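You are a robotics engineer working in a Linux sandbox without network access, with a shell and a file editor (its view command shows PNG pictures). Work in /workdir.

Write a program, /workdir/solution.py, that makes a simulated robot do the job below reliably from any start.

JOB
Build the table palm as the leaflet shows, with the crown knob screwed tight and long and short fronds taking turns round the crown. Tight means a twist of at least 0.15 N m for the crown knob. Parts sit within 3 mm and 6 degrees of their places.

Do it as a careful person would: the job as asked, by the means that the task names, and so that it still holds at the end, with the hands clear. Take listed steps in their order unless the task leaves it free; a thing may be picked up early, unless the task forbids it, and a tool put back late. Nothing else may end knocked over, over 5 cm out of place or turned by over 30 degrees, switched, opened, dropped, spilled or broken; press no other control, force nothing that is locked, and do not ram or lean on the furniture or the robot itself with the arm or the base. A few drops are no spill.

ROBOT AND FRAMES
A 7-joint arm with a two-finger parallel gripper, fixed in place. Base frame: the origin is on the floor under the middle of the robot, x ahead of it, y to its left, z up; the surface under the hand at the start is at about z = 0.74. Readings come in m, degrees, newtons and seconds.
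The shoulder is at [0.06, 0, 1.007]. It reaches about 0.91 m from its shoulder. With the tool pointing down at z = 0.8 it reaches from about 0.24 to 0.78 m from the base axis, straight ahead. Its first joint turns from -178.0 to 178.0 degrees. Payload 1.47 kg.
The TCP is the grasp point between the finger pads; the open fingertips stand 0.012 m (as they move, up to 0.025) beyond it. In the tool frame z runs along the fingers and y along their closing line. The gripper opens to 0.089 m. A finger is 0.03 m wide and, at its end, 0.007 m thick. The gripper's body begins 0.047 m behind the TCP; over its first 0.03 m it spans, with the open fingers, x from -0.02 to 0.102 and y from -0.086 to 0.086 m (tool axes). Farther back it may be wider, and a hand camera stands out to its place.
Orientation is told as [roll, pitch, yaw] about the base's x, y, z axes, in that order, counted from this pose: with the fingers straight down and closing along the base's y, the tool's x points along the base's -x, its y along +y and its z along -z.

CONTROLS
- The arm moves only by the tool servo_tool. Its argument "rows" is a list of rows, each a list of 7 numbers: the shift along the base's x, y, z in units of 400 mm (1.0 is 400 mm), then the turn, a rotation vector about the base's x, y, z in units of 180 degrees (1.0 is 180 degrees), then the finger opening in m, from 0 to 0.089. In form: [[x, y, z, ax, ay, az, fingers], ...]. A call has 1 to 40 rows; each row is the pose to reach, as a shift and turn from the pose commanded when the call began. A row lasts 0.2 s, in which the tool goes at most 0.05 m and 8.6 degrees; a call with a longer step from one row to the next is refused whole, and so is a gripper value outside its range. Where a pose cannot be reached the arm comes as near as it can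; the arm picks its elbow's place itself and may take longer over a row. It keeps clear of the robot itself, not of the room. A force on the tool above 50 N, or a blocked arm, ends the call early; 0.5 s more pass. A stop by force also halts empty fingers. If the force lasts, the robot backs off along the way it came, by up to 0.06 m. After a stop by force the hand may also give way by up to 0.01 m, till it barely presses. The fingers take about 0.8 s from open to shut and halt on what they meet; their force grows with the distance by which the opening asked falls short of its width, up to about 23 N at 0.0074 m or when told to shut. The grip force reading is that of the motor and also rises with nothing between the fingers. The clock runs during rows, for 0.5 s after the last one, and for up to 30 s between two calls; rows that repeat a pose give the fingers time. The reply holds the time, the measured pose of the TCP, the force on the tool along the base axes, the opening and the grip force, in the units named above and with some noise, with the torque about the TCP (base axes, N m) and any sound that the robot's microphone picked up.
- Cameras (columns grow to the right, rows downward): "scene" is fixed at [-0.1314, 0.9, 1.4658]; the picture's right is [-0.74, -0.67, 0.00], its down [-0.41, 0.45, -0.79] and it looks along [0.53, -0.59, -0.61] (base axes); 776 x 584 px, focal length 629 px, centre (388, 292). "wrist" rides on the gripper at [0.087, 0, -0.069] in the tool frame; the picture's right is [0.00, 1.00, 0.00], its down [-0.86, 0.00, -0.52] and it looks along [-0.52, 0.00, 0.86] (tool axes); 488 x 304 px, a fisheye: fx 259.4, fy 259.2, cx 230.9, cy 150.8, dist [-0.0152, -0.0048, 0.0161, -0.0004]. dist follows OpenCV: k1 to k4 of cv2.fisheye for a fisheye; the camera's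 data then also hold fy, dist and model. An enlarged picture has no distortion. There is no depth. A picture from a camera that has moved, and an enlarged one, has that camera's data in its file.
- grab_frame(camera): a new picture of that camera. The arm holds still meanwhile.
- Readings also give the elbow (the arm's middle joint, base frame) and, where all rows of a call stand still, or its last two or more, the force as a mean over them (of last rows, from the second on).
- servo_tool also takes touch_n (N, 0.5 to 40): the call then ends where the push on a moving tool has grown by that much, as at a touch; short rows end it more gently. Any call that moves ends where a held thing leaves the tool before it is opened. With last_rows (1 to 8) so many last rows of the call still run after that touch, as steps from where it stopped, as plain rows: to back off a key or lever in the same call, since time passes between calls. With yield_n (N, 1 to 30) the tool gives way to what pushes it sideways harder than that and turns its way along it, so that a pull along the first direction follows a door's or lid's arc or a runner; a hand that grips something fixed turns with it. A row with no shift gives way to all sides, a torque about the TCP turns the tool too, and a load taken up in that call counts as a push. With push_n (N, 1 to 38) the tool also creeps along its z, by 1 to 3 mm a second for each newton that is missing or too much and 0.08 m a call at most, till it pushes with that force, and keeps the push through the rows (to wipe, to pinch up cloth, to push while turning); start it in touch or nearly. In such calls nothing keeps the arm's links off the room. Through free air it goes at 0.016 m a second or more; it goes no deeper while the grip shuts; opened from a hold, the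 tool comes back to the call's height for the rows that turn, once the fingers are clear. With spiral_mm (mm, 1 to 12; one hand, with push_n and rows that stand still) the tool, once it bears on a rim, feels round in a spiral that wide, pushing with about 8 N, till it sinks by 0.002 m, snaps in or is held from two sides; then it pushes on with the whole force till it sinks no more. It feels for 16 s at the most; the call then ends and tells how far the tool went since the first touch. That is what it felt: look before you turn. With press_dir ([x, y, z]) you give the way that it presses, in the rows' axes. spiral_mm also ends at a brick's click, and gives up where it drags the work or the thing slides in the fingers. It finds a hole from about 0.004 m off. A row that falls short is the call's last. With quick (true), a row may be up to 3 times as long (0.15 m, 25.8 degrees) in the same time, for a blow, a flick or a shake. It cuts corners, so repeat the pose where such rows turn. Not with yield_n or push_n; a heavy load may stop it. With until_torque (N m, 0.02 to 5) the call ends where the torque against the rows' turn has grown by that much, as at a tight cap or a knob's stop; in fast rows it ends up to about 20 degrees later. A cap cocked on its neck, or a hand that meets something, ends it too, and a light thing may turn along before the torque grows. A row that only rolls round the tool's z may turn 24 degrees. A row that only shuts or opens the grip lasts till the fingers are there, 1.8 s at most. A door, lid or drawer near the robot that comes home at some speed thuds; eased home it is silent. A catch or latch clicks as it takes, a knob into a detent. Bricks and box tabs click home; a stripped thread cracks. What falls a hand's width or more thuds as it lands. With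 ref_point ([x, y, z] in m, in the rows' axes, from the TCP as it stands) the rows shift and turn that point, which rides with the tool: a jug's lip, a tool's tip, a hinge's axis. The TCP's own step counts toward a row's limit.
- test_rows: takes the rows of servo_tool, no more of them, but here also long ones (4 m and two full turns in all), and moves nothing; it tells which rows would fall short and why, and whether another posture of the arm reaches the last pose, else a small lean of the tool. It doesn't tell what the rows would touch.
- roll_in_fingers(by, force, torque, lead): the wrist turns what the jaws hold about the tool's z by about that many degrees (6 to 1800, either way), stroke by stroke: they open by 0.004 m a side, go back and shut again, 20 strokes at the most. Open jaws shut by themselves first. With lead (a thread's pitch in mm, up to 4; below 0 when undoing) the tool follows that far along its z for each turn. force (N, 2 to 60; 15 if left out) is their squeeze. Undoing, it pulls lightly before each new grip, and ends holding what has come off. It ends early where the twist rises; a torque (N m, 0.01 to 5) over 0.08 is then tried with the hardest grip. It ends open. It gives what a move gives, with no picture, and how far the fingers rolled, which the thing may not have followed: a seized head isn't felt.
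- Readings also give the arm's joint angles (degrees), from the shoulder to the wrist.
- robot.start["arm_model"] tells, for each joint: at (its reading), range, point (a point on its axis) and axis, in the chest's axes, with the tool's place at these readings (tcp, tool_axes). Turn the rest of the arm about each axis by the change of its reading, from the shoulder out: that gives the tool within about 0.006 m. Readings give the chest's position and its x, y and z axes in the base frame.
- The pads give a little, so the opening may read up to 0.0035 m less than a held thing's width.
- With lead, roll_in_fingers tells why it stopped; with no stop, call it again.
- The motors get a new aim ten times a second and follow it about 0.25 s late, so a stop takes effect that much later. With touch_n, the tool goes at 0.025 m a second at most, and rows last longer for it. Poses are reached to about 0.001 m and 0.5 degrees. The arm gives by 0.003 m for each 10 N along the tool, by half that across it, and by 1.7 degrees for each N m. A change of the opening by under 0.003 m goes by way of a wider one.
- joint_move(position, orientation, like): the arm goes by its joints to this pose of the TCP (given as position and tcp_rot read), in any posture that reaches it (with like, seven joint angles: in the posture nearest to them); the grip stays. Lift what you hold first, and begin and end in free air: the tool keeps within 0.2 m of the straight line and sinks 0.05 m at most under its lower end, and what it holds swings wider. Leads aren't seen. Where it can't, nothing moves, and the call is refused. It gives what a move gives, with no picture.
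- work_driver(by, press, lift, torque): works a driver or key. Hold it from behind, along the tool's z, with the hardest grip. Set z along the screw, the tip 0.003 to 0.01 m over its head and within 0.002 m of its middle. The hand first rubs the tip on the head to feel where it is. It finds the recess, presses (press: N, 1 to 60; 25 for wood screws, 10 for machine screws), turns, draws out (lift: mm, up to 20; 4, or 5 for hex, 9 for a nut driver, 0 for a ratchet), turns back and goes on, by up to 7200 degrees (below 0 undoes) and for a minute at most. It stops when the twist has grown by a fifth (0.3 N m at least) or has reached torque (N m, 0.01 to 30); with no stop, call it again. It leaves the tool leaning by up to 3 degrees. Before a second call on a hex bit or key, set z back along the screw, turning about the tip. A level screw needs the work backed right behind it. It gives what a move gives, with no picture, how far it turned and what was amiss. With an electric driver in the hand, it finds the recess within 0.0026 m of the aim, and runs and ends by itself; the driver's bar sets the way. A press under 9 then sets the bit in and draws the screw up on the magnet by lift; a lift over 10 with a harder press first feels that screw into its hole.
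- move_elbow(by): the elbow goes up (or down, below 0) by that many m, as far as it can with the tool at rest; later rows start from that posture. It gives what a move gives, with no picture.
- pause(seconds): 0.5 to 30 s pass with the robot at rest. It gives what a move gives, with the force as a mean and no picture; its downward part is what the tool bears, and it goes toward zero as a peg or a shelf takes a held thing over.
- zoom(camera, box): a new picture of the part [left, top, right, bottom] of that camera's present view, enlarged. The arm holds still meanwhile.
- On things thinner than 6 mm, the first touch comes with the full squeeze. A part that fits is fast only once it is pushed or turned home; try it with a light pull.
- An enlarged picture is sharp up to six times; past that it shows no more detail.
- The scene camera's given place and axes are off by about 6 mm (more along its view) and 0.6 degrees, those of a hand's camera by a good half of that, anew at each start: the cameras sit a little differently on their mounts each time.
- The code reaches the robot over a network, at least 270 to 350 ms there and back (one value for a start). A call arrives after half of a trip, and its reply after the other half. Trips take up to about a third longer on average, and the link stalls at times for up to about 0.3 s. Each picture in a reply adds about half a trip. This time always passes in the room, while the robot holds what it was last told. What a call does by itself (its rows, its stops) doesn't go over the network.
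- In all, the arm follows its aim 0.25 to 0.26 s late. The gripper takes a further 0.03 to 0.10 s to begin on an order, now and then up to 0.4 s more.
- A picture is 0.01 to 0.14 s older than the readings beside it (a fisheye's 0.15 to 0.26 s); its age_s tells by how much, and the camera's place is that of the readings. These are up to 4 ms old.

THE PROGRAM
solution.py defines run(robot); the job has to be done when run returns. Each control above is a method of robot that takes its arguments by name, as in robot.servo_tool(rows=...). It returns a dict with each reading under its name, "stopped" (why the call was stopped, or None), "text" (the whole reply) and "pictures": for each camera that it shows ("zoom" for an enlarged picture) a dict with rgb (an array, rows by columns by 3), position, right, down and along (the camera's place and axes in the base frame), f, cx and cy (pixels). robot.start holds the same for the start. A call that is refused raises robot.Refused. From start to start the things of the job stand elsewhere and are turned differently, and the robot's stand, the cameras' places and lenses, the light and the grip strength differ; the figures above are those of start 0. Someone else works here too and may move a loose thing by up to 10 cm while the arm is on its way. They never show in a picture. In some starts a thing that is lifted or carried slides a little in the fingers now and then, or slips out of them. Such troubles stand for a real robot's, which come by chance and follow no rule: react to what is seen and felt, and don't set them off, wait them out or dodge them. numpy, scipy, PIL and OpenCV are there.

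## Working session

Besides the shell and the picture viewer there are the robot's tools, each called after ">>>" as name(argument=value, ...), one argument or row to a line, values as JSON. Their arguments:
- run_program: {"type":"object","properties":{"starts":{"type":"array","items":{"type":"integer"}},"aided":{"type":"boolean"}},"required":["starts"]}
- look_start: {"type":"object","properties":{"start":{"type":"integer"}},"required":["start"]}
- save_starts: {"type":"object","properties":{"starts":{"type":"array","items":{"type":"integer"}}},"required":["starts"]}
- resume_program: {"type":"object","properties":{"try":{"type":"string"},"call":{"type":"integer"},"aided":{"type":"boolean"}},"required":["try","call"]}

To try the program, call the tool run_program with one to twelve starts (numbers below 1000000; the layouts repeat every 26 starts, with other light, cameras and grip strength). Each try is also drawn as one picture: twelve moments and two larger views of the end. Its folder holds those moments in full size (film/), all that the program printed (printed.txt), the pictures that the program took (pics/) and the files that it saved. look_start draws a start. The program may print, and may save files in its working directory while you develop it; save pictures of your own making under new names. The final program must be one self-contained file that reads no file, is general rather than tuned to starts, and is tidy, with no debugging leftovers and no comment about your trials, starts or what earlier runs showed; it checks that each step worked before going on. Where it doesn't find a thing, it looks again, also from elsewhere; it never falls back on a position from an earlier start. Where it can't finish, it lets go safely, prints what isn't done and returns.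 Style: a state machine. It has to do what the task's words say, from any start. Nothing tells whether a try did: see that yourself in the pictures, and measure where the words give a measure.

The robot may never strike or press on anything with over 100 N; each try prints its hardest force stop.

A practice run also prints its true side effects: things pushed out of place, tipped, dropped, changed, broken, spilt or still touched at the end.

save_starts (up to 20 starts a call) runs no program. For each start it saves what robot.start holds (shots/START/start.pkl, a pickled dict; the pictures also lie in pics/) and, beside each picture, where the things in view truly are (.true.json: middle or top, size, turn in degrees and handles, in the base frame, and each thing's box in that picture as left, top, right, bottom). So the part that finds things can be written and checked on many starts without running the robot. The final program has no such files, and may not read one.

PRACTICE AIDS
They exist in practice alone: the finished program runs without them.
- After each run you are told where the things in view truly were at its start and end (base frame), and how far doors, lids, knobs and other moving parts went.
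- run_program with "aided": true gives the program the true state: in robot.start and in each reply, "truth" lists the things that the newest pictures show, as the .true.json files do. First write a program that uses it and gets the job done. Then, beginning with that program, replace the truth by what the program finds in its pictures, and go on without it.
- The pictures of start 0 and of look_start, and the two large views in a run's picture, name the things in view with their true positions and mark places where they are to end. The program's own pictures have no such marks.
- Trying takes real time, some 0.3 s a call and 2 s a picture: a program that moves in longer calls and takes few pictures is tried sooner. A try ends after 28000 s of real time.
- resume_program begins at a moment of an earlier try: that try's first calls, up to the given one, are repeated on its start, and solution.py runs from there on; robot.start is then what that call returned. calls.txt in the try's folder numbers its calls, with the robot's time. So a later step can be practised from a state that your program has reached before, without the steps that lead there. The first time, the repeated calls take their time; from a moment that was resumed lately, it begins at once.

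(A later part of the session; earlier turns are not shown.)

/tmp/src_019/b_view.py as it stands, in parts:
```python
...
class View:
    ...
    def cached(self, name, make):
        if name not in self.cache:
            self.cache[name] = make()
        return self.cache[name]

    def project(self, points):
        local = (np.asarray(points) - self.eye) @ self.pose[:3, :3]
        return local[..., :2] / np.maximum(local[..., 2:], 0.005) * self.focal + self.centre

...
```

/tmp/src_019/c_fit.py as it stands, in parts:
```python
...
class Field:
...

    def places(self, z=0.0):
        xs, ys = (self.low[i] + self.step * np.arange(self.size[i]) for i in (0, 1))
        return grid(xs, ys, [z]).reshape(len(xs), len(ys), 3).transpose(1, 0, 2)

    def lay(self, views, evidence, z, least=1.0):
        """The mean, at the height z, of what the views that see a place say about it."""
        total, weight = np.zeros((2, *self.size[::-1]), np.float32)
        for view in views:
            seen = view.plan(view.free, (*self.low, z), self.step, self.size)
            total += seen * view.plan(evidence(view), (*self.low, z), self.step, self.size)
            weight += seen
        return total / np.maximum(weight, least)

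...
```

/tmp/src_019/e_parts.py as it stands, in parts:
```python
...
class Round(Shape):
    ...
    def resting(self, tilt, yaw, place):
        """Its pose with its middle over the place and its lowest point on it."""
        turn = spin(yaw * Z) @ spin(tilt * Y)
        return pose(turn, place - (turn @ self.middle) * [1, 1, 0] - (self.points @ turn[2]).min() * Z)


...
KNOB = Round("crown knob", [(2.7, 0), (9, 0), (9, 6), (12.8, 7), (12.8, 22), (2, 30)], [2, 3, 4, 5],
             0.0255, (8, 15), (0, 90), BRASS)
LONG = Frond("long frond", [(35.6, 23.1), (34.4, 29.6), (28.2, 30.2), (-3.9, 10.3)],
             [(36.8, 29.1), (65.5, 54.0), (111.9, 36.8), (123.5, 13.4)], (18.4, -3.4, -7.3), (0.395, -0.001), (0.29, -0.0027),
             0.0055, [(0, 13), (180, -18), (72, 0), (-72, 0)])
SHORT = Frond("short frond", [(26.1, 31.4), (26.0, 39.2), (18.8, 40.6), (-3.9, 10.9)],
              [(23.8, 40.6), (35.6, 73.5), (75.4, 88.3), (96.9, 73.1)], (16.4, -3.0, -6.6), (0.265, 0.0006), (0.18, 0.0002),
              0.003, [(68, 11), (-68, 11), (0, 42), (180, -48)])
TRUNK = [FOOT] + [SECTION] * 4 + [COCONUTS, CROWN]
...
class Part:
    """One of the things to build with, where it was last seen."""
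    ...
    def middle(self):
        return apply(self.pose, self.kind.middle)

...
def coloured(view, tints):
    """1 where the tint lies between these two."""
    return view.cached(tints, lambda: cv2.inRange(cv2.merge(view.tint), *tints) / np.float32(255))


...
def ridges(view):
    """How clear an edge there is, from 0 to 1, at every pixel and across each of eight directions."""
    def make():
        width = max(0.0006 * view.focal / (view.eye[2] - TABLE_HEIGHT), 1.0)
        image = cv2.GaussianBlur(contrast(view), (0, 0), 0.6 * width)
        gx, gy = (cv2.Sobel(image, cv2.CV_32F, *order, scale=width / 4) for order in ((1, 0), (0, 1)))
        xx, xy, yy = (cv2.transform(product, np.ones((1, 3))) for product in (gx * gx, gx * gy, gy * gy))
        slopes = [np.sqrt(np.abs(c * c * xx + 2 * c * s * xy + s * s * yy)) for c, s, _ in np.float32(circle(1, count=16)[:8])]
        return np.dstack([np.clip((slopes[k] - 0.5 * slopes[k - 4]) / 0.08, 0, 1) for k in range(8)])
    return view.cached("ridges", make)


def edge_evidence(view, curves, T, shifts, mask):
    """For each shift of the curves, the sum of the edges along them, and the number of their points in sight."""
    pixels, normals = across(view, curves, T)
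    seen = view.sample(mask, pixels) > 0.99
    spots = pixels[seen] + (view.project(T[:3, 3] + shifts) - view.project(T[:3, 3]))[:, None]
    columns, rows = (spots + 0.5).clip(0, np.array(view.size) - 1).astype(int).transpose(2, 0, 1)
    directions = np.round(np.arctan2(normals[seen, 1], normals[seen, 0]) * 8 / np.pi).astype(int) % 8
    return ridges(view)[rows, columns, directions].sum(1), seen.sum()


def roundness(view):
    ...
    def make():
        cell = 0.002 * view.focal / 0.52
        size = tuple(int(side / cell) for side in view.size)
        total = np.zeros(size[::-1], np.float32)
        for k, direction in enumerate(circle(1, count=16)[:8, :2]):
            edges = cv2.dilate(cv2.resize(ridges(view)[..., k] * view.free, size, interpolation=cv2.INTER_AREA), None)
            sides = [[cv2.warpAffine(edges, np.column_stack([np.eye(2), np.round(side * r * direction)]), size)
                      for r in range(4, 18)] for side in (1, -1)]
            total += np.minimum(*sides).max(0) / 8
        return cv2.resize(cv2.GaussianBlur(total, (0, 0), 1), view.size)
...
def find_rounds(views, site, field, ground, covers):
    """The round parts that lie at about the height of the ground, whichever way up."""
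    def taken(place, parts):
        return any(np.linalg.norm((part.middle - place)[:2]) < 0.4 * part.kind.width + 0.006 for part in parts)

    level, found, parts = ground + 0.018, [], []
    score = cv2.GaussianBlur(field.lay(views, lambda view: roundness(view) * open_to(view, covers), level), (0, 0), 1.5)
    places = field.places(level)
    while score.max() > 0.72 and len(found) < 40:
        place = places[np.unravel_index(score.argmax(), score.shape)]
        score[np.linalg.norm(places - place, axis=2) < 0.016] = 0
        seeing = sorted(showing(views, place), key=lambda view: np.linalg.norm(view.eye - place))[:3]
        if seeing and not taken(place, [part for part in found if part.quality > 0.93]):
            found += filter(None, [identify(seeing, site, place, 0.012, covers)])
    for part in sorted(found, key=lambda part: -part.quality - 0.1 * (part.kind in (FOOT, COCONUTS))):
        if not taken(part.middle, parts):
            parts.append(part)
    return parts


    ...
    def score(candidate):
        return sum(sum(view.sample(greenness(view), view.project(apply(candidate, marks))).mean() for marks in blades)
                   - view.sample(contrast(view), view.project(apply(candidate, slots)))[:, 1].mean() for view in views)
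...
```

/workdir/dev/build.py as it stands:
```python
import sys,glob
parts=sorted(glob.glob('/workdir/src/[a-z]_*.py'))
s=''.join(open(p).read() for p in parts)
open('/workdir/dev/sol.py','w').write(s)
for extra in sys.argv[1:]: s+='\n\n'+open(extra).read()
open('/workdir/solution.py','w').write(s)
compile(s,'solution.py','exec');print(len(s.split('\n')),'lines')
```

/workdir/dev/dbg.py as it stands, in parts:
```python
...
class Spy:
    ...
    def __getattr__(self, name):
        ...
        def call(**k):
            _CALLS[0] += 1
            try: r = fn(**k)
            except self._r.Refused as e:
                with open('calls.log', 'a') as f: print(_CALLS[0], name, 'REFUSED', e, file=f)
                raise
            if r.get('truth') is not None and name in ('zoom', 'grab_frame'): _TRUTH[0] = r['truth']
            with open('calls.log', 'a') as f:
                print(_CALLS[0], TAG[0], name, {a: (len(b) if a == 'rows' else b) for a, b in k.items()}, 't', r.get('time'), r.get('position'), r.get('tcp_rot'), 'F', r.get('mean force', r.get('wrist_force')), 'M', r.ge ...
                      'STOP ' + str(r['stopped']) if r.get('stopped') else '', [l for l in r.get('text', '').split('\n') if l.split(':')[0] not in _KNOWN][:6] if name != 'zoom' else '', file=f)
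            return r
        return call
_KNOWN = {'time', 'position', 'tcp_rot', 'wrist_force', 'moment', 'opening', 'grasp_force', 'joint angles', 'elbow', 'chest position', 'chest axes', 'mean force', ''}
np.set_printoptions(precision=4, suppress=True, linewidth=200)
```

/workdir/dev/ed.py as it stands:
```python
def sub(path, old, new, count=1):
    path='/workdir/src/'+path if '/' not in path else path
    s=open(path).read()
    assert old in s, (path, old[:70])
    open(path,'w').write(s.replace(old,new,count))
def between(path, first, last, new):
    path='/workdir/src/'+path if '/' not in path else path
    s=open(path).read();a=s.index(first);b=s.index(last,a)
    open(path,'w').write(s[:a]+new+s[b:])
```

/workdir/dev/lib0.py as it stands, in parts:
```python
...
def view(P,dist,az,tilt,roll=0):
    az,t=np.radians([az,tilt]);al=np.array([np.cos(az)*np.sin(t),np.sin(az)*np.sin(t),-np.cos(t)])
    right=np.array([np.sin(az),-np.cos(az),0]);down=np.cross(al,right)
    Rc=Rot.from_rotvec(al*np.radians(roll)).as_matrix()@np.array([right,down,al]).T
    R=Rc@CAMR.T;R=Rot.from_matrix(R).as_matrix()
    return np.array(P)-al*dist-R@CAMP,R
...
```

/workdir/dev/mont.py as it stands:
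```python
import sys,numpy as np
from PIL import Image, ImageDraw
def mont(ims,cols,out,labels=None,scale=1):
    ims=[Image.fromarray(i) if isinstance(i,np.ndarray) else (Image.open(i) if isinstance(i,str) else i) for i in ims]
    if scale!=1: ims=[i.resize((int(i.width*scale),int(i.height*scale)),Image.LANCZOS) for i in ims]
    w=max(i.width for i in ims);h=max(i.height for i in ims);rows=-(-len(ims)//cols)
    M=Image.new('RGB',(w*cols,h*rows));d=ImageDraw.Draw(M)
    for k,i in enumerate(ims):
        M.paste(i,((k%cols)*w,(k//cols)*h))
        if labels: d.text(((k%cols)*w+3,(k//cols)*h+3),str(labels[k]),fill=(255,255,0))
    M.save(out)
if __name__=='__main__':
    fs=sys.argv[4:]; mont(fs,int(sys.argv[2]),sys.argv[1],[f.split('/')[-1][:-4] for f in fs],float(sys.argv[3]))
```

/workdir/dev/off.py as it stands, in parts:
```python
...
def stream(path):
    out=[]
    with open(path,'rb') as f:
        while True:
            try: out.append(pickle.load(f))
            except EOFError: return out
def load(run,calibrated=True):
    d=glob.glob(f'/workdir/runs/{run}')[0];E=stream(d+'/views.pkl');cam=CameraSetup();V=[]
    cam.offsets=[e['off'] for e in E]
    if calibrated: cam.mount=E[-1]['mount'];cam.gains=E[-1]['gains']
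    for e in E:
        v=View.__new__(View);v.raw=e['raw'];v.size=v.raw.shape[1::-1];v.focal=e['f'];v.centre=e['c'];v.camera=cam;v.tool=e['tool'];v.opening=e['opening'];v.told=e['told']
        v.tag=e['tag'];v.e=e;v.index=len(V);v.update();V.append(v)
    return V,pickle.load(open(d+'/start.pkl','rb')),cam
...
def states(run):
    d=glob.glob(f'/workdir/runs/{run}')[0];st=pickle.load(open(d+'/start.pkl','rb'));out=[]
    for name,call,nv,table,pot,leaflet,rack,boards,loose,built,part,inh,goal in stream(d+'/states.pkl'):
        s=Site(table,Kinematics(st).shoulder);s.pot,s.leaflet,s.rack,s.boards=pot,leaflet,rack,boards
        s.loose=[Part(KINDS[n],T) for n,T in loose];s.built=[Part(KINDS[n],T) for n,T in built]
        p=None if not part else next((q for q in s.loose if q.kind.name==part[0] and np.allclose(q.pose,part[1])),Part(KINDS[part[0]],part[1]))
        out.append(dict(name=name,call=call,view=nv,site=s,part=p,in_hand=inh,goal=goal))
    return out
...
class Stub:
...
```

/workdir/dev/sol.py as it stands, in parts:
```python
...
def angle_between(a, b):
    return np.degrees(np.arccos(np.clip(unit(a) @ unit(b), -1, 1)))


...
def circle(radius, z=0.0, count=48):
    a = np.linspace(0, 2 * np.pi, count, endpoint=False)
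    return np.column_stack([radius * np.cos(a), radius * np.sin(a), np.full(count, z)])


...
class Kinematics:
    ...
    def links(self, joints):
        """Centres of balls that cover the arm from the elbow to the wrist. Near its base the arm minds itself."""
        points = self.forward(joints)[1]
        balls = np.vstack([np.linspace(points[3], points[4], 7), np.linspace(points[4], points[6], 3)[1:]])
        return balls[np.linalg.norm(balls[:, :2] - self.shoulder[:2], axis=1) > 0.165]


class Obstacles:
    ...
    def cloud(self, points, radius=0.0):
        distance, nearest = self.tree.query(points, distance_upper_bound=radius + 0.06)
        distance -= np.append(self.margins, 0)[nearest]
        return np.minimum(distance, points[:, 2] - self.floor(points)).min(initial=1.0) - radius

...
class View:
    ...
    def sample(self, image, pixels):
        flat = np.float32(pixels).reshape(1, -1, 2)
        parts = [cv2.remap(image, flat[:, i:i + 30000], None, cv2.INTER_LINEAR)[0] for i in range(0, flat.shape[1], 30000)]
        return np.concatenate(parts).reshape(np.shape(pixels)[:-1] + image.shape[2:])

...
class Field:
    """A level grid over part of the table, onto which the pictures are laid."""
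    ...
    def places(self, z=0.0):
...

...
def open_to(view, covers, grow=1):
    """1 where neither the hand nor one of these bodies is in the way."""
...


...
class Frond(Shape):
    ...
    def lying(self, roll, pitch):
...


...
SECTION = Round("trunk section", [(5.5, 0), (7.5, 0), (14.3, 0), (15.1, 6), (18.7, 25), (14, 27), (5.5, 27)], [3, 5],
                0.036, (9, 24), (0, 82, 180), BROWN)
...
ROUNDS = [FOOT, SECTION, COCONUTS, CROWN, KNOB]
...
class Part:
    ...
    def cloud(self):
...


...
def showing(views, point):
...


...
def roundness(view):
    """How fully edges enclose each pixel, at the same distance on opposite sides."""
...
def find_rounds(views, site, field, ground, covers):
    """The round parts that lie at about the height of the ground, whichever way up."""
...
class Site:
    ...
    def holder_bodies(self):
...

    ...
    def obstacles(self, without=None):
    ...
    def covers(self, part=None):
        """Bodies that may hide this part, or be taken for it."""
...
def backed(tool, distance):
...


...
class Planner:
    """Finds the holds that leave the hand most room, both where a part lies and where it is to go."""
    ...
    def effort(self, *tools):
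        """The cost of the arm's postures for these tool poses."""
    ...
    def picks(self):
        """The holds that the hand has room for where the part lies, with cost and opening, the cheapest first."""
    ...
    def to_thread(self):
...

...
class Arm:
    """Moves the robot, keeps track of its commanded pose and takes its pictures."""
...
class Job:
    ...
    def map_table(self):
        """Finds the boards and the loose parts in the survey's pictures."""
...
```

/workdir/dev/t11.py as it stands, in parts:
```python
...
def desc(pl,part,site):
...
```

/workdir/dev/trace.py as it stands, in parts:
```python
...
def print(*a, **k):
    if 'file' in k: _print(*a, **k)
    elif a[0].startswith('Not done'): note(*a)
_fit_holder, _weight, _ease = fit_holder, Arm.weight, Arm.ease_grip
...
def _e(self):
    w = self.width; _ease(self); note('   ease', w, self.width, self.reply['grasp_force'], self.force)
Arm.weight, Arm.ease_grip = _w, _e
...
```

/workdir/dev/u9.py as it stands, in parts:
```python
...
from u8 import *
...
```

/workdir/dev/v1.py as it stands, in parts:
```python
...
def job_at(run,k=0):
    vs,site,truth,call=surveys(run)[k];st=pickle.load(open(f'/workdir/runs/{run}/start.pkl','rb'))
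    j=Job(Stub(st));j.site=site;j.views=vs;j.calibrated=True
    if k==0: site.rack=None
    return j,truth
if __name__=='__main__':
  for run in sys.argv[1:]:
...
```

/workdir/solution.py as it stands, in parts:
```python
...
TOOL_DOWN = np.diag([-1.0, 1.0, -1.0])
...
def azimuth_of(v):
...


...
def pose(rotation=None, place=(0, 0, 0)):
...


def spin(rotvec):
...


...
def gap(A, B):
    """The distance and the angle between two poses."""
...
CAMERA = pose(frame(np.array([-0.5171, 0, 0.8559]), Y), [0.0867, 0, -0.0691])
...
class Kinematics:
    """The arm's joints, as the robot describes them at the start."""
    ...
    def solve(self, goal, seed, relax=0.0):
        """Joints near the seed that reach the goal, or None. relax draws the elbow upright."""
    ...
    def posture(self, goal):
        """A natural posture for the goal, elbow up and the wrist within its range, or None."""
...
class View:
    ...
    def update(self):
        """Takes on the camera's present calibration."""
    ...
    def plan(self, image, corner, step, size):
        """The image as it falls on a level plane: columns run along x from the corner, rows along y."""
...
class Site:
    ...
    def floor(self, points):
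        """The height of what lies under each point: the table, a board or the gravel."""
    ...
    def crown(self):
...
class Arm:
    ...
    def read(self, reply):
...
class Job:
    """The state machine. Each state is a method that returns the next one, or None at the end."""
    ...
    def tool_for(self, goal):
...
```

```bash
cd /workdir; dmesg 2>/dev/null | tail -3; python dev/build.py; cat > dev/v6.py <<'E'
import sys;sys.path.insert(0,'/workdir/dev')
from v1 import *
import resource,cProfile,pstats
r=lambda:resource.getrusage(0).ru_maxrss//1024
print(r());j,truth=job_at(sys.argv[1]);print(r(),[v.size for v in j.views][:3])
p=cProfile.Profile();p.enable();j.map_table();p.disable();print(r())
print(sorted((p.kind.name.split()[0][:2]+p.kind.name.split()[-1][:2],round(float(p.quality),2)) for p in j.site.loose))
pstats.Stats(p).sort_stats('cumtime').print_stats(38)
E
export OMP_NUM_THREADS=1; python dev/v6.py 019_start84 | cut -c1-150 | sed 's#/workdir/dev/##'; cat src/b_view.py; sed -n '/^class Shape/,/^def fit_outline/p' src/c_fit.py; sed -n '/^class Round/,/^class Frond/p' src/e_parts.py
```

```text
2483 lines
114
117 [(488, 488), (488, 488), (488, 488)]
425
[('cori', 0.96), ('crcr', 1.0), ('crkn', 0.85), ('lofr', 0.92), ('lofr', 0.92), ('lofr', 0.93), ('lofr', 0.93), ('shfr', 0.92), ('shfr', 0.92), ('shfr
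         8638103 function calls (8637747 primitive calls) in 68.214 seconds

   Ordered by: cumulative time
   List reduced from 345 to 38 due to restriction <38>

   ncalls  tottime  percall  cumtime  percall filename:lineno(function)
        1    0.001    0.001   68.214   68.214 sol.py:2000(map_table)
        2    3.789    1.895   49.283   24.642 sol.py:1020(find_rounds)
      598    0.093    0.000   33.129    0.055 sol.py:1008(identify)
       69    0.313    0.005   18.369    0.266 sol.py:989(guess_rests)
        2    0.050    0.025   14.907    7.454 sol.py:1069(find_fronds)
       57    0.327    0.006   14.222    0.250 sol.py:561(fit_outline)
      216    0.008    0.000   13.151    0.061 sol.py:978(fit_round)
     8370    2.022    0.000   11.259    0.001 sol.py:774(edges)
       36    0.002    0.000   11.160    0.310 sol.py:1061(fit_frond)
     7202    0.170    0.000   10.999    0.002 sol.py:574(misses)
    24362    0.475    0.000   10.290    0.000 sol.py:557(misses)
    26636    2.159    0.000   10.126    0.000 sol.py:545(render)
     6414    4.981    0.001    9.087    0.001 sol.py:932(edge_evidence)
      224    0.880    0.004    8.400    0.038 sol.py:464(fit_edges)
   190773    6.185    0.000    6.185    0.000 {method 'reduce' of 'numpy.ufunc' objects}
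       67    0.088    0.001    5.817    0.087 sol.py:384(lay)
     1560    4.609    0.003    4.901    0.003 sol.py:393(gather)
27032/26676    0.080    0.000    4.790    0.000 sol.py:309(cached)
       22    0.005    0.000    4.231    0.192 sol.py:1026(<lambda>)
       22    0.000    0.000    4.195    0.191 sol.py:942(roundness)
       11    1.078    0.098    4.171    0.379 sol.py:944(make)
        2    0.063    0.032    3.544    1.772 sol.py:1040(guess_fronds)
    18633    0.451    0.000    3.506    0.000 sol.py:497(misses)
   117810    3.368    0.000    3.399    0.000 sol.py:314(project)
       21    0.173    0.008    3.114    0.148 sol.py:403(search)
   942602    2.958    0.000    2.958    0.000 {fillConvexPoly}
        2    0.451    0.226    2.827    1.413 sol.py:712(find_board)
   109770    0.741    0.000    2.457    0.000 sol.py:783(<genexpr>)
   942602    2.397    0.000    2.397    0.000 {convexHull}
     3390    2.309    0.001    2.309    0.001 {warpAffine}
    36645    0.089    0.000    1.944    0.000 {method 'clip' of 'numpy.ndarray' objects}
      195    0.025    0.000    1.752    0.009 sol.py:966(judge_round)
    53363    0.577    0.000    1.737    0.000 sol.py:30(unit)
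    27034    0.517    0.000    1.736    0.000 sol.py:431(nudged)
   124174    1.658    0.000    1.692    0.000 sol.py:85(apply)




# ---------------------------------------------------------------- pictures

class CameraSetup:
    """How the wrist camera really sits on its mount, and the gains that take out its colour cast."""

    def __init__(self):
        self.mount = np.eye(4)
        self.gains = np.ones(3, np.float32)
        self.offsets = []

    def place(self, picture, tool):
        """The pose of an enlarged picture in the frame that the tool's readings are given in."""
        self.offsets.append(np.array(picture["position"]) - apply(tool, CAMERA[:3, 3]))
        return pose(frame(np.array(picture["along"]), np.array(picture["right"])), picture["position"])


class View:
    """An undistorted picture with the pose of its camera and of the hand."""

    def __init__(self, picture, camera, tool, opening):
        self.raw = np.asarray(picture["rgb"])[..., :3]
        self.size = self.raw.shape[1::-1]
        self.focal = picture["f"]
        self.centre = np.array([picture["cx"], picture["cy"]]) - 0.5
        self.camera, self.tool, self.opening = camera, tool.copy(), opening
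        self.told = camera.place(picture, tool)
        self.update()

    def update(self):
        """Takes on the camera's present calibration."""
        told = shifted(self.told, -np.median(self.camera.offsets, axis=0))
        body = pose(self.tool[:3, :3] @ CAMERA[:3, :3], told[:3, 3])
        self.pose = body @ self.camera.mount @ inverse(body) @ told
        self.eye = self.pose[:3, 3]
        self.cache = {}

    def cached(self, name, make):
        if name not in self.cache:
            self.cache[name] = make()
        return self.cache[name]

    def project(self, points):
        local = (np.asarray(points) - self.eye) @ self.pose[:3, :3]
        return local[..., :2] / np.maximum(local[..., 2:], 0.005) * self.focal + self.centre

    def rays(self, pixels):
        flat = (np.asarray(pixels, float) - self.centre) / self.focal
        return unit(np.concatenate([flat, np.ones(flat.shape[:-1] + (1,))], -1) @ self.pose[:3, :3].T)

    def on_level(self, pixels, z):
        rays = self.rays(pixels)
        return self.eye + rays * (z - self.eye[2]) / np.minimum(rays[..., 2:], -1e-3)

    def plan(self, image, corner, step, size):
        """The image as it falls on a level plane: columns run along x from the corner, rows along y."""
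        lens = np.array([[self.focal, 0, self.centre[0]], [0, self.focal, self.centre[1]], [0, 0, 1]])
        warp = lens @ self.pose[:3, :3].T @ np.column_stack([step * X, step * Y, np.array(corner) - self.eye])
        return cv2.warpPerspective(image, warp, tuple(size), flags=cv2.WARP_INVERSE_MAP | cv2.INTER_LINEAR)

    def sample(self, image, pixels):
        flat = np.float32(pixels).reshape(1, -1, 2)
        parts = [cv2.remap(image, flat[:, i:i + 30000], None, cv2.INTER_LINEAR)[0] for i in range(0, flat.shape[1], 30000)]
        return np.concatenate(parts).reshape(np.shape(pixels)[:-1] + image.shape[2:])

    def draw(self, hulls, grow=0):
        """A mask of what these convex bodies cover."""
        mask = np.zeros(self.size[::-1], np.uint8)
        if len(hulls):
            points, ends = np.vstack(hulls), np.cumsum([0] + [len(hull) for hull in hulls])
            pixels = self.project(points).clip(-9999, 9999).round().astype(np.int32)
            ahead = np.maximum.reduceat((points - self.eye) @ self.pose[:3, 2], ends[:-1]) > 0.01
            for first, last in zip(ends[:-1][ahead], ends[1:][ahead]):
                cv2.fillConvexPoly(mask, cv2.convexHull(pixels[first:last]), 1)
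        return cv2.dilate(mask, np.ones((2 * grow + 1,) * 2, np.uint8)) > 0

    @property
    def rgb(self):
        return self.cached("rgb", lambda: cv2.GaussianBlur(self.raw.astype(np.float32), (0, 0), 0.6) * self.camera.gains)

    @property
    def free(self):
        """1 where the hand is not in the way."""
        return self.cached("free", lambda: np.float32(~self.draw(apply(self.tool, hand_corners(self.opening)[:16]), 3)))

    @property
    def lit(self):
        """1 where the hand is not in the way and there is light enough to tell colours."""
        return self.cached("lit", lambda: self.free * (self.rgb.max(2) > 20))

    @property
    def tint(self):
        """Green against red and green against blue, as logarithms."""
        def make():
            red, green, blue = cv2.split(np.log(self.rgb + 6))
            return green - red, green - blue
        return self.cached("tint", make)
class Shape:
    """A thing as convex pieces, in its own frame."""

    def __init__(self, pieces):
        self.pieces = pieces
        self.points = np.vstack(pieces)
        ends = np.cumsum([0] + [len(piece) for piece in pieces])
        self.spans = [slice(a, b) for a, b in zip(ends, ends[1:])]
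        self.middle = (self.points.min(0) + self.points.max(0)) / 2
        self.reach = np.linalg.norm(self.points - self.middle, axis=1).max()

    def bodies(self, T):
        points = apply(T, self.points)
        return [points[span] for span in self.spans]


class Window:
    """The part of a view round a thing, in cells of a given size, with what is seen of the thing there."""

    def __init__(self, view, shape, T, cell, image, open_to_view):
        self.view, self.shape = view, shape
        self.scale = min(np.linalg.norm(apply(T, shape.middle) - view.eye) / view.focal / cell, 1.0)
        pixels = view.project(apply(T, shape.points)).clip(0, view.size)
        self.corner = pixels.min(0) - 6 / self.scale
        self.size = tuple((np.ptp(pixels, axis=0) * self.scale).astype(int) + 13)
        self.seen, self.care = self.cut(image), self.cut(open_to_view) > 0.8

    def cut(self, image):
        warp = np.column_stack([np.eye(2), -self.corner]) * self.scale
        return cv2.warpAffine(cv2.GaussianBlur(image, (0, 0), 0.3 / self.scale), warp, self.size)

    def render(self, T):
        canvas = np.zeros((4 * self.size[1], 4 * self.size[0]), np.uint8)
        cells = (self.view.project(apply(T, self.shape.points)) - self.corner) * self.scale
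        points = (64 * cells + 24).clip(-1e5, 1e5).round().astype(np.int32)
        for span in self.shape.spans:
            cv2.fillConvexPoly(canvas, cv2.convexHull(points[span]), 255, cv2.LINE_8, 4)
        return cv2.resize(canvas, self.size, interpolation=cv2.INTER_AREA) / np.float32(255)

    def watch(self, T):
        """Limits the comparison to the thing's outline at this pose and a band round it."""
        self.band = self.care & (cv2.dilate(self.render(T), np.ones((7, 7), np.uint8)) > 0.1)

    def misses(self, T):
        return cv2.GaussianBlur((self.render(T) - self.seen) * self.band, (0, 0), 0.8)[self.band]


def fit_outline(views, shape, T, freedom, cells, image, covers=(), stiffness=0.02, about=None):
class Round(Shape):
    """A part of the trunk, or the knob. Its frame is in the middle of its underside, z up."""
    SPACING = 0.002

    def __init__(self, name, profile, smooth, width, grip, tilts, tints):
        """The profile runs from the underside to the top; its smooth corners show only in the outline."""
        super().__init__([lathed(*profile)])
        self.name, self.width, self.tilts, self.tints = name, width, tilts, tints
        self.tip_height, self.grip_height = np.array(grip) / 1000
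        self.profile = np.array([(0, 0), *profile, (0, profile[-1][1])]) / 1000
        self.normals = unit(np.diff(self.profile, axis=0))[:, ::-1] * [1, -1]
        self.height = self.profile[-1, 1]
        top = self.profile[self.profile[:, 1] == self.height, 0].max()
        self.cloud = np.vstack([filled(self.pieces, 0.006)] + [circle(r, self.height, 40) for r in np.arange(top, 0, -0.004)])
        self.hole, self.rim = loop(circle(0.0055, self.height, 60)), loop(circle(top, self.height, 60))
        circles = [loop(circle(r, z, int(2 * np.pi * r / self.SPACING))) for r, z in self.profile[1:-1]]
        self.circles = np.vstack(circles)
        self.corner = np.concatenate([np.full(len(points), k) for k, points in enumerate(circles)])
        self.sharp = ~np.isin(self.corner, smooth)

    def edges(self, view, T):
        """The curves that this view shows of the part."""
        eye = apply(inverse(T), view.eye)
        offsets = (self.normals * (self.profile[:-1] - [0, eye[2]])).sum(1)
        outward = unit(self.circles[:, :2]) @ eye[:2]
        below, above = (self.normals[band, 0] * outward > offsets[band] for band in (self.corner, self.corner + 1))
        curves = [self.circles[(below ^ above) | (below & self.sharp)]]
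        for a, b, reach, offset in zip(self.profile, self.profile[1:], self.normals[:, 0] * np.hypot(*eye[:2]), offsets):
            for turn in np.degrees(np.arccos(offset / reach)) * np.array([1, -1]) if abs(offset) < reach else ():
                first, last = (r * heading(azimuth_of(eye) + turn) + z * Z for r, z in (a, b))
                line = np.linspace(first, last, int(np.linalg.norm(b - a) / self.SPACING) + 2)[1:]
                curves.append(np.hstack([line, np.tile(unit(last - first), (len(line), 1))]))
        return np.vstack(curves)

    def colour_share(self, view, points):
        """The share of the points that show the part's colour."""
        return view.sample(coloured(view, self.tints), view.project(points)).mean()

    def leans(self, tilt):
        """Whether it takes a prop to lie at this tilt."""
        return np.abs(np.subtract(self.tilts, tilt)).min() > 8

    def resting(self, tilt, yaw, place):
        """Its pose with its middle over the place and its lowest point on it."""
        turn = spin(yaw * Z) @ spin(tilt * Y)
        return pose(turn, place - (turn @ self.middle) * [1, 1, 0] - (self.points @ turn[2]).min() * Z)


class Frond(Shape):
```

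```bash
cd /workdir; grep -h END runs/017*/notes.txt | tr '\n' ';'; grep -n "\.rgb\|ridges(\|coloured(" src/*.py | cut -c1-150; cat > /tmp/e.py <<'E'
import sys;sys.path.insert(0,'dev')
from ed import *
sub('src/b_view.py','''return self.cached("rgb", lambda: cv2.GaussianBlur(self.raw.astype(np.float32), (0, 0), 0.6) * self.camera.gains)''','''return cv2.GaussianBlur(self.raw.astype(np.float32), (0, 0), 0.6) * self.camera.gains''')
sub('src/e_parts.py','''    """1 where the tint lies between these two."""
    return view.cached(tints, lambda: cv2.inRange(cv2.merge(view.tint), *tints) / np.float32(255))''','''    """255 where the tint lies between these two."""
    return view.cached(tints, lambda: cv2.inRange(cv2.merge(view.tint), *tints))''')
sub('src/e_parts.py','view.project(points)).mean()\n\n    def leans','view.project(points)).mean() / 255\n\n    def leans')
sub('src/e_parts.py','from 0 to 1, at every pixel','from 0 to 255, at every pixel')
sub('src/e_parts.py','''np.dstack([np.clip((slopes[k] - 0.5 * slopes[k - 4]) / 0.08, 0, 1) for k in range(8)])''','''np.dstack([np.uint8(255 * np.clip((slopes[k] - 0.5 * slopes[k - 4]) / 0.08, 0, 1)) for k in range(8)])''')
sub('src/e_parts.py','directions].sum(1), seen.sum()','directions].sum(1) / 255, seen.sum()')
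sub('src/e_parts.py','total += np.minimum(*sides).max(0) / 8','total += np.minimum(*sides).max(0) / 8 / 255')
sub('src/e_parts.py','''    places = field.places(level)
    while score.max() > 0.72 and len(found) < 40:
        place = places[np.unravel_index(score.argmax(), score.shape)]
        score[np.linalg.norm(places - place, axis=2) < 0.016] = 0
''','''    while score.max() > 0.72 and len(found) < 40:
        cell = cv2.minMaxLoc(score)[3]
        cv2.circle(score, cell, int(0.015 / field.step), 0, -1)
        place = np.r_[field.low + field.step * np.array(cell), level]
''')
E
python /tmp/e.py; python dev/build.py; grep -n "\.places(" src/*.py | cut -c1-120;export OMP_NUM_THREADS=1; python dev/v6.py 019_start84 | cut -c1-250 | sed 's#/workdir/dev/##' | head -16
```

```text
[1701 v263] END 16 3015.4 cpu 314;[690 v193] END 4 1357.2 cpu 424;[1198 v239] END 16 2248.4 cpu 323;[1216 v292] END 13 2204.0 cpu 388;[583 v146] END 6 1116.3 cpu 305;[769 v126] END 16 1437.5 cpu 144;[1279 v265] END 11 2262.9 cpu 377;[478 v144] END 0 694.4 cpu 33;[1163 v276] END 14 2255.5 cpu 408;[1285 v212] END 14 2237.6 cpu 237;[610 v166] END 4 1436.8 cpu 622;[905 v154] END 7 1513.2 cpu 207;src/b_view.py:90:        return self.cached("lit", lambda: self.free * (self.rgb.max(2) > 20))
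src/b_view.py:96:            red, green, blue = cv2.split(np.log(self.rgb + 6))
src/c_fit.py:81:    return view.cached("contrast", lambda: np.log(view.rgb + 12))
src/d_find.py:16:    return view.cached("blueness", lambda: (view.rgb[..., 2] - view.rgb[..., 0]) / 80)
src/d_find.py:98:        return view.cached("paper", lambda: np.float32((np.abs(a - 0.03) < 0.11) & (np.abs(b) < 0.13) & (view.rgb[..., 1] > 45)))
src/e_parts.py:58:        return view.sample(coloured(view, self.tints), view.project(points)).mean()
src/e_parts.py:167:        leafy = 0.7 * (a + b - 0.42 - 12 / (view.rgb[..., 1] + 6))
src/e_parts.py:179:def coloured(view, tints):
src/e_parts.py:188:def ridges(view):
src/e_parts.py:207:    return ridges(view)[rows, columns, directions].sum(1), seen.sum()
src/e_parts.py:217:            edges = cv2.dilate(cv2.resize(ridges(view)[..., k] * view.free, size, interpolation=cv2.INTER_AREA), None)
2483 lines
115
117 [(488, 488), (488, 488), (488, 488)]
302
[('cori', 0.96), ('crcr', 1.0), ('crkn', 0.85), ('lofr', 0.92), ('lofr', 0.92), ('lofr', 0.93), ('lofr', 0.93), ('shfr', 0.92), ('shfr', 0.92), ('shfr', 0.94), ('shfr', 0.94), ('trfo', 0.98), ('trse', 0.95), ('trse', 0.98), ('trse', 0.99), ('trse', 0
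         10161155 function calls (10160854 primitive calls) in 63.102 seconds

   Ordered by: cumulative time
   List reduced from 344 to 38 due to restriction <38>

   ncalls  tottime  percall  cumtime  percall filename:lineno(function)
        1    0.002    0.002   63.102   63.102 sol.py:2000(map_table)
        2    0.036    0.018   45.283   22.641 sol.py:1020(find_rounds)
      727    0.106    0.000   41.200    0.057 sol.py:1008(identify)
       88    0.382    0.004   23.457    0.267 sol.py:989(guess_rests)
      273    0.011    0.000   15.917    0.058 sol.py:978(fit_round)
    10933    2.640    0.000   14.646    0.001 sol.py:774(edges)
```

```bash
cd /workdir; cat > /tmp/e.py <<'E'
import sys;sys.path.insert(0,'dev')
from ed import *
sub('src/e_parts.py','int(0.015 / field.step)','round(0.016 / field.step)')
between('src/c_fit.py','    def places(self, z=0.0):','    def lay(','')
E
python /tmp/e.py; cat > dev/mock.py <<'E'
# offline smoke test: ideal robot, perception stubbed; uses the debug build in solution.py
import sys,os,pickle,glob,time;sys.path.insert(0,'/workdir/dev')
import off
src=open('/workdir/solution.py').read()
def play(run,k=0,edit=None):
    S=[s for s in off.stream(f'/workdir/runs/{run}/states.pkl') if s[0]=='choose'];st=pickle.load(open(f'/workdir/runs/{run}/start.pkl','rb'))
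    d=f'/tmp/mock_{run}';os.makedirs(d,exist_ok=True);os.chdir(d);[os.remove(f) for f in glob.glob('*')]
    G={};exec(compile(src,'solution.py','exec'),G);globals().update({k:v for k,v in G.items() if k[0]!='_' and k not in('print','run')})
    K={k.name:k for k in TRUNK+[KNOB,LONG,SHORT]}
    class R:
        class Refused(Exception): pass
        start=st
        def __init__(s):
            s.kin=Kinematics(st);s.T=pose(TOOL_DOWN,st['position']);s.q=np.array(st['joint angles'],float);s.w=.089;s.t=0
        def reply(s,stopped=None):
            return {'time':round(s.t),'position':s.T[:3,3].round(5).tolist(),'tcp_rot':Rotation.from_matrix(s.T[:3,:3]@TOOL_DOWN).as_euler('xyz',degrees=True).round(2).tolist(),'joint angles':s.q.tolist(),'opening':s.w,'grasp_force':0,'wrist_force':[0,0,0],'stopped':stopped,'text':''}
        def servo_tool(s,rows,**o):
            j=G['_JOB'][0];base=s.T.copy();tag=G['TAG'][0];s.t+=1+.2*len(rows)
            for r in np.array(rows):
                T=pose(spin(r[3:6]*180)@base[:3,:3],base[:3,3]+.4*r[:3]);a,b=gap(T,s.T)
                if a>.05 or b>8.6: raise s.Refused(f'step {a} {b}')
                s.w=max(r[6],j.plan.hold.width) if j.plan and tag!='survey' and r[6]<j.plan.hold.width else r[6]
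                if 'touch_n' in o and tag!='pick':
                    z=j.tool_for(j.plan.goal)[2,3]-{'thread':1,'screw':.005}.get(tag,0)
                    if T[2,3]<z: T[2,3]=z;s.T=T;return s.reply('touch')
                q=s.kin.solve(T,s.q,.1)
                if q is None or abs(q[6])>178: G['note']('!! unreachable row',tag,T[:3,3],s.q);q=s.kin.posture(T)
                s.T=T;s.q=s.q if q is None else q
            return s.reply()
        def pause(s,**o): return s.reply()
        def move_elbow(s,**o): return s.reply()
        def roll_in_fingers(s,**o): return s.reply('twist')
        def zoom(s,**o):
            C=s.T@CAMERA;return {'pictures':{'zoom':dict(rgb=np.zeros((8,8,3),np.uint8),f=10,cx=4,cy=4,position=C[:3,3],along=C[:3,2],right=C[:3,0])}}
    J=lambda:G['_JOB'][0]
    def survey(self):
        site=self.site
        if site.pot is None:
            _,_,_,site.table,site.pot,site.leaflet,site.rack,site.boards,L,B,*_=S[k]
            site.loose=[Part(K[n],T) for n,T in L];site.built=[Part(K[n],T) for n,T in B]
            if edit: edit(self)
        self.passed_over,self.must_look=[],False
        return self.choose
    Job.survey=survey
    def settled(p):
        if isinstance(p.kind,Round):
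            t=min(p.kind.tilts,key=lambda t:abs(t-p.tilt)-(30*(t==0) if p.tilt<33 else 0));m=p.middle.copy();m[2]=J().site.floor(m[None])[0]
            return Part(p.kind,p.kind.resting(t,azimuth_of(p.pose[:3,2])*(t%180>0),m))
        return p
    G.update(identify=lambda *a:settled(J().part),refit=lambda v,p,s:p,still_there=lambda *a:True,fit_pot=lambda v,T,**k:T,fit_in_hand=lambda v,p,s:p.pose,on_trunk=lambda *a:True,
        guess_crown=lambda v,s:s.crown().pose,fit_crown=lambda v,s,*a:s.crown().pose,palm_still_there=lambda *a:True,fit_frond=lambda v,f,*a:Part(f.kind,f.pose,.95),fit_outline=lambda v,s,T,*a:(T,.9,1),fit_holder=lambda v,h,s:h)
    t=time.process_time();G['run'](R());N=open('notes.txt').read().split('\n')
    print(run,N[-2].split('cpu')[0],f'cpu {time.process_time()-t:.0f}',[l.split()[3] for l in N if ' plan ' in l and l.split()[3] not in('plant','thread','screw')],'; '.join(l[:110] for l in N if '!!' in l or 'Not done' in l),flush=True)
if __name__=='__main__':
    for run in sys.argv[1:]: play(run)
E
python dev/build.py dev/dbg.py dev/trace.py; export OMP_NUM_THREADS=1; (timeout 500 python dev/mock.py 019_start{78,80,82,84} > /tmp/a.txt 2>&1 &  timeout 500 python dev/mock.py 019_start{83,86,88,89} > /tmp/b.txt 2>&1; wait); cat /tmp/a.txt /tmp/b.txt
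```

```text
2597 lines
019_start78 [685 v139] END 16 1047  cpu 157 ['turn_over', 'park', 'park', 'set_down', 'park'] [546 v115] !! unreachable row lift [ 0.282  -0.0375  0.798 ] [ -9.6205 -26.007    0.0187 172.7013  -0.0729  37; [638 v131] !! unreachable row park [ 0.2629 -0.1854  1.1295] [-64.7309  -5.1597  -4.862  110.141   37.9205 126; [638 v131] !! unreachable row park [ 0.2546 -0.1886  1.13  ] [-64.7309  -5.1597  -4.862  110.141   37.9205 126; [638 v131] !! unreachable row park [ 0.2625 -0.2019  1.0888] [ -22.0218  -11.9611  -51.0128  114.3653   36.147; [638 v131] !! unreachable row park [ 0.2677 -0.2106  1.0459] [ -22.0218  -11.9611  -51.0128  114.3653   36.147; [638 v131] !! unreachable row park [ 0.2701 -0.2145  1.0021] [ -22.0218  -11.9611  -51.0128  114.3653   36.147
019_start80 [598 v119] END 16 912  cpu 160 ['set_down', 'turn_over', 'park'] 
019_start83 [516 v107] END 16 772  cpu 131 [] 
019_start86 [587 v121] END 16 874  cpu 136 ['park', 'park'] [538 v113] !! unreachable row lift [0.2727 0.0133 0.7988] [  2.4307 -30.5506  -0.5249 175.6048   2.1696  38.73; [539 v113] !! unreachable row lift [0.2727 0.0133 0.8036] [  2.4307 -30.5506  -0.5249 175.6048   2.1696  38.73; [539 v113] !! unreachable row lift [0.2727 0.0133 0.8084] [  2.4307 -30.5506  -0.5249 175.6048   2.1696  38.73; [539 v113] !! unreachable row lift [0.2727 0.0133 0.8132] [  2.4307 -30.5506  -0.5249 175.6048   2.1696  38.73; [539 v113] !! unreachable row lift [0.2727 0.0133 0.818 ] [  2.4307 -30.5506  -0.5249 175.6048   2.1696  38.73; [539 v113] !! unreachable row lift [0.2727 0.0133 0.8228] [  2.4307 -30.5506  -0.5249 175.6048   2.1696  38.73
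019_start88 [115 v24] END 4 186  cpu 28 [] [114 v24] !! choose Lost no trunk section is in sight and in reach; [114 v24] !! choose Lost no trunk section is in sight and in reach; [114 v24] !! choose Lost no trunk section is in sight and in reach; [114 v24] !! choose Lost no trunk section is in sight and in reach; [114 v24] !! choose Lost no trunk section is in sight and in reach; [114 v24] !! choose Lost no trunk section is in sight and in reach; [114 v24] !! choose Lost no trunk section is in sight and in reach; [114 v24] !! choose Lost no trunk section is in sight and in reach; [114 v24] !! choose Lost no trunk section is in sight and in reach; [114 v24] Not done: trunk section, coconut ring, crown, crown knob, long frond, long frond, long frond, long f
019_start89 [581 v119] END 16 899  cpu 135 ['park', 'park'] 
```

```bash
cd /workdir; python dev/build.py >/dev/null; cat > dev/v7.py <<'E'
import sys;sys.path.insert(0,'/workdir/dev')
from off import *
from t11 import desc
S=states('019_start88');e=[s for s in S if s['name']=='choose'][0];site=e['site'];V,st,cam=load('019_start88');arm=Arm(Stub(st))
print([(p.kind.name,p.middle.round(3),round(p.tilt)) for p in site.loose if p.kind in ROUNDS],site.leaflet[:3,3])
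part=max([p for p in site.loose if p.kind is SECTION],key=lambda p:np.linalg.norm(p.middle[:2]))
P=Planner(arm,site,part,[]);print(len(P.picks),desc(P.to_thread(),part,site))
for c,o,h in P.picks[:200:8]:
    T=P.lying@h.grasp;j=arm.joints_model.posture(T);print(round(c),round(angle_between(T[:3,2],-Z)),h.grasp[:3,2].round(1),None if j is None else (j.round(),round(P.obstacles.cloud(arm.joints_model.links(j),.065),3)),P.effort(T,backed(T,.055)))
E
export OMP_NUM_THREADS=1; python dev/v7.py | cut -c1-400; grep -v '>> \(choose\|survey\|recover\)' /tmp/mock_019_start88/notes.txt | tail -32 | head -22 | cut -c1-150
```

```text
[('trunk foot', array([0.561, 0.399, 0.754]), 1), ('coconut ring', array([0.288, 0.452, 0.749]), 1), ('trunk section', array([0.473, 0.506, 0.76 ]), 1), ('crown', array([0.396, 0.547, 0.756]), 7), ('trunk section', array([0.561, 0.615, 0.754]), 2), ('trunk section', array([0.576, 0.279, 0.755]), 4), ('crown knob', array([0.433, 0.357, 0.763]), 1)] [0.628  0.46   0.7399]
154 c4 tilt22/20 o16
1 2 [ 0.  0. -1.] None inf
1 2 [-0.  0. -1.] None inf
1 2 [-0.  0. -1.] None inf
2 8 [-0.1 -0.1 -1. ] None inf
2 12 [ 0.1  0.2 -1. ] None inf
2 12 [ 0.   0.2 -1. ] None inf
2 9 [-0.2  0.  -1. ] None inf
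2 10 [ 0.1 -0.2 -1. ] None inf
2 10 [ 0.1 -0.1 -1. ] None inf
3 22 [ 0.2  0.3 -0.9] (array([ 50.,  70.,   1.,  47.,   3.,  42., -12.]), np.float64(0.111)) 0.18647878968338755
3 22 [ 0.1  0.3 -0.9] (array([ 48.,  72.,   3.,  41.,   8.,  47., 149.]), np.float64(0.111)) 1.4339745491211782
3 19 [-0.3  0.  -0.9] None inf
3 19 [ 0.1 -0.3 -0.9] None inf
3 20 [ 0.2 -0.2 -0.9] None inf
4 32 [ 0.5  0.1 -0.9] (array([ 59.,  67.,  -9.,  55., -21.,  35.,  57.]), np.float64(0.1)) 1.0594255481368884
4 30 [-0.4  0.4 -0.9] None inf
4 31 [-0.1  0.5 -0.9] (array([ 43.,  81.,   8.,  27.,  22.,  58., -72.]), np.float64(0.101)) 1.7689305813499918
5 42 [ 0.6  0.2 -0.8] (array([ 64.,  64., -16.,  65., -34.,  24.,  74.]), np.float64(0.084)) 2.003151559376801
6 39 [-0.  -0.6 -0.8] None inf
11 8 [-0.2 -0.1 -1. ] None inf
[43 v9] >> thread trunk section t 72
[50 v11]    press 6 part at [492.  139.  889.9] off [-0. -0. -0.] F [0. 0. 0.]
[53 v11] >> check_trunk trunk section t 92
[56 v12] >> inspect trunk section t 95
[62 v14] >> pick trunk section t 103
[62 v14]    plan thread cost 1.7 tilt 0/0 tip [0. 0. 9.] x [1. 0. 0.] goal [492.  139.  961.9] yaw0 tilt0.0
[68 v15]    width 0.036
[68 v15] >> lift trunk section t 113
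[71 v15] >> thread trunk section t 117
[79 v17]    press 6 part at [492.  139.  888.9] off [-0. -0. -0.] F [0. 0. 0.]
[82 v17] >> check_trunk trunk section t 136
[85 v18] >> inspect trunk section t 139
[91 v20] >> pick trunk section t 147
[91 v20]    plan thread cost 4.4 tilt 20/20 tip [10.  6. 14.] x [0.8 0.5 0.3] goal [492.  139.  961.9] yaw-30 tilt0.0
[97 v21]    width 0.036
[97 v21] >> lift trunk section t 156
[100 v21] >> thread trunk section t 160
[108 v23]    press 6 part at [492.  139.  883.9] off [ 0. -0.  0.] F [0. 0. 0.]
[111 v23] >> check_trunk trunk section t 180
[114 v24] !! choose Lost no trunk section is in sight and in reach
[114 v24] !! choose Lost no trunk section is in sight and in reach
[114 v24] !! choose Lost no trunk section is in sight and in reach
```

```bash
cd /workdir; grep -h ' map ' runs/019*/notes.txt | python -c "
import sys,re
for l in sys.stdin:
    a=eval(l[l.index('map')+3:l.index('cpu')]);import collections
    print(dict(collections.Counter(k for k,_ in a)),min(q for k,q in a if k[:4] in ('trun','coco')))"; cat > dev/v8.py <<'E'
import sys;sys.path.insert(0,'/workdir/dev')
from v1 import *
import sol
from u9 import crop
j,truth=job_at('019_start88');place=np.array([.416,.287,.758]);site=j.site;site.loose=[]
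_i=sol.identify
def i(vs,site,p,*a):
    r=_i(vs,site,p,*a)
    if np.linalg.norm(p-place)<.03: print(p,[v.index for v in vs],r and (r.kind.name,r.quality,r.tilt))
    return r
sol.identify=i
F=Field(place-.06,place+.06,.002);cov=site.covers()+site.holder_bodies()
s=cv2.GaussianBlur(F.lay(j.views,lambda v:roundness(v)*open_to(v,cov),.758),(0,0),1.5);print(s[22:39:2,22:39:2].round(2))
sol.find_rounds(j.views,site,F,.74,cov)
vs=showing(j.views,place);print([(v.index,v.sample(roundness(v),v.project(place[None])).round(2),v.sample(open_to(v,cov),v.project(place[None]))) for v in vs])
mont([cv2.resize(v.raw[max(0,int(q[1])-50):int(q[1])+50,max(0,int(q[0])-50):int(q[0])+50],(300,300)) for v in vs for q in v.project(place[None])],6,'/workdir/pics/m.png')
E
export OMP_NUM_THREADS=1; python dev/v8.py
```

```text
{'cocori': 1, 'crowcr': 1, 'crowkn': 1, 'longfr': 4, 'shorfr': 4, 'trunfo': 1, 'trunse': 4} 0.95
{'cocori': 1, 'crowcr': 1, 'crowkn': 1, 'longfr': 4, 'shorfr': 4, 'trunfo': 2, 'trunse': 4} 0.81
{'cocori': 1, 'crowcr': 1, 'crowkn': 1, 'longfr': 4, 'shorfr': 4, 'trunfo': 1, 'trunse': 4} 0.95
{'cocori': 1, 'crowcr': 1, 'crowkn': 1, 'longfr': 4, 'shorfr': 4, 'trunfo': 2, 'trunse': 4} 0.93
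{'cocori': 1, 'crowcr': 1, 'crowkn': 1, 'longfr': 4, 'shorfr': 4, 'trunfo': 1, 'trunse': 4} 0.96
{'cocori': 1, 'crowcr': 1, 'crowkn': 1, 'longfr': 4, 'shorfr': 4, 'trunfo': 2, 'trunse': 4} 0.93
{'cocori': 1, 'crowcr': 1, 'crowkn': 1, 'longfr': 4, 'shorfr': 4, 'trunfo': 1, 'trunse': 4} 0.94
{'cocori': 1, 'crowcr': 1, 'crowkn': 1, 'longfr': 4, 'shorfr': 4, 'trunfo': 1, 'trunse': 4} 0.95
{'cocori': 1, 'crowcr': 1, 'crowkn': 1, 'longfr': 4, 'shorfr': 4, 'trunfo': 1, 'trunse': 4} 0.93
{'cocori': 1, 'crowcr': 1, 'crowkn': 1, 'longfr': 4, 'shorfr': 4, 'trunfo': 1, 'trunse': 4} 0.94
{'cocori': 1, 'crowcr': 1, 'crowkn': 1, 'longfr': 4, 'shorfr': 4, 'trunfo': 1, 'trunse': 3} 0.95
{'cocori': 1, 'crowcr': 1, 'crowkn': 1, 'longfr': 4, 'shorfr': 4, 'trunfo': 1, 'trunse': 4} 0.94
[[0.72 0.78 0.81 0.82 0.84 0.84 0.83 0.8  0.76]
 [0.76 0.85 0.89 0.91 0.92 0.93 0.92 0.89 0.82]
 [0.81 0.9  0.94 0.96 0.97 0.98 0.97 0.93 0.86]
 [0.84 0.92 0.96 0.98 0.99 0.99 0.98 0.94 0.85]
 [0.82 0.91 0.96 0.98 0.99 0.98 0.96 0.91 0.83]
 [0.77 0.88 0.94 0.97 0.96 0.95 0.91 0.85 0.77]
 [0.7  0.82 0.89 0.9  0.9  0.87 0.83 0.77 0.69]
 [0.63 0.73 0.79 0.8  0.79 0.77 0.73 0.66 0.58]
 [0.57 0.64 0.68 0.69 0.68 0.65 0.61 0.54 0.46]]
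[0.416 0.285 0.758] [1, 9, 8] ('trunk foot', np.float64(0.8246498599439777), np.float64(5.098442768596186))
[0.43  0.277 0.758] [1, 9, 8] ('trunk foot', np.float64(0.8058538176185235), np.float64(4.269094094776875))
[0.402 0.277 0.758] [1, 9, 2] ('trunk section', np.float64(0.9914991312980889), np.float64(2.421034043900651))
[0.416 0.267 0.758] [1, 9, 2] None
[(0, array([1.], dtype=float32), array([1.], dtype=float32)), (1, array([1.], dtype=float32), array([1.], dtype=float32)), (2, array([1.], dtype=float32), array([1.], dtype=float32)), (8, array([0.99], dtype=float32), array([1.], dtype=float32)), (9, array([1.], dtype=float32), array([1.], dtype=float32))]
```

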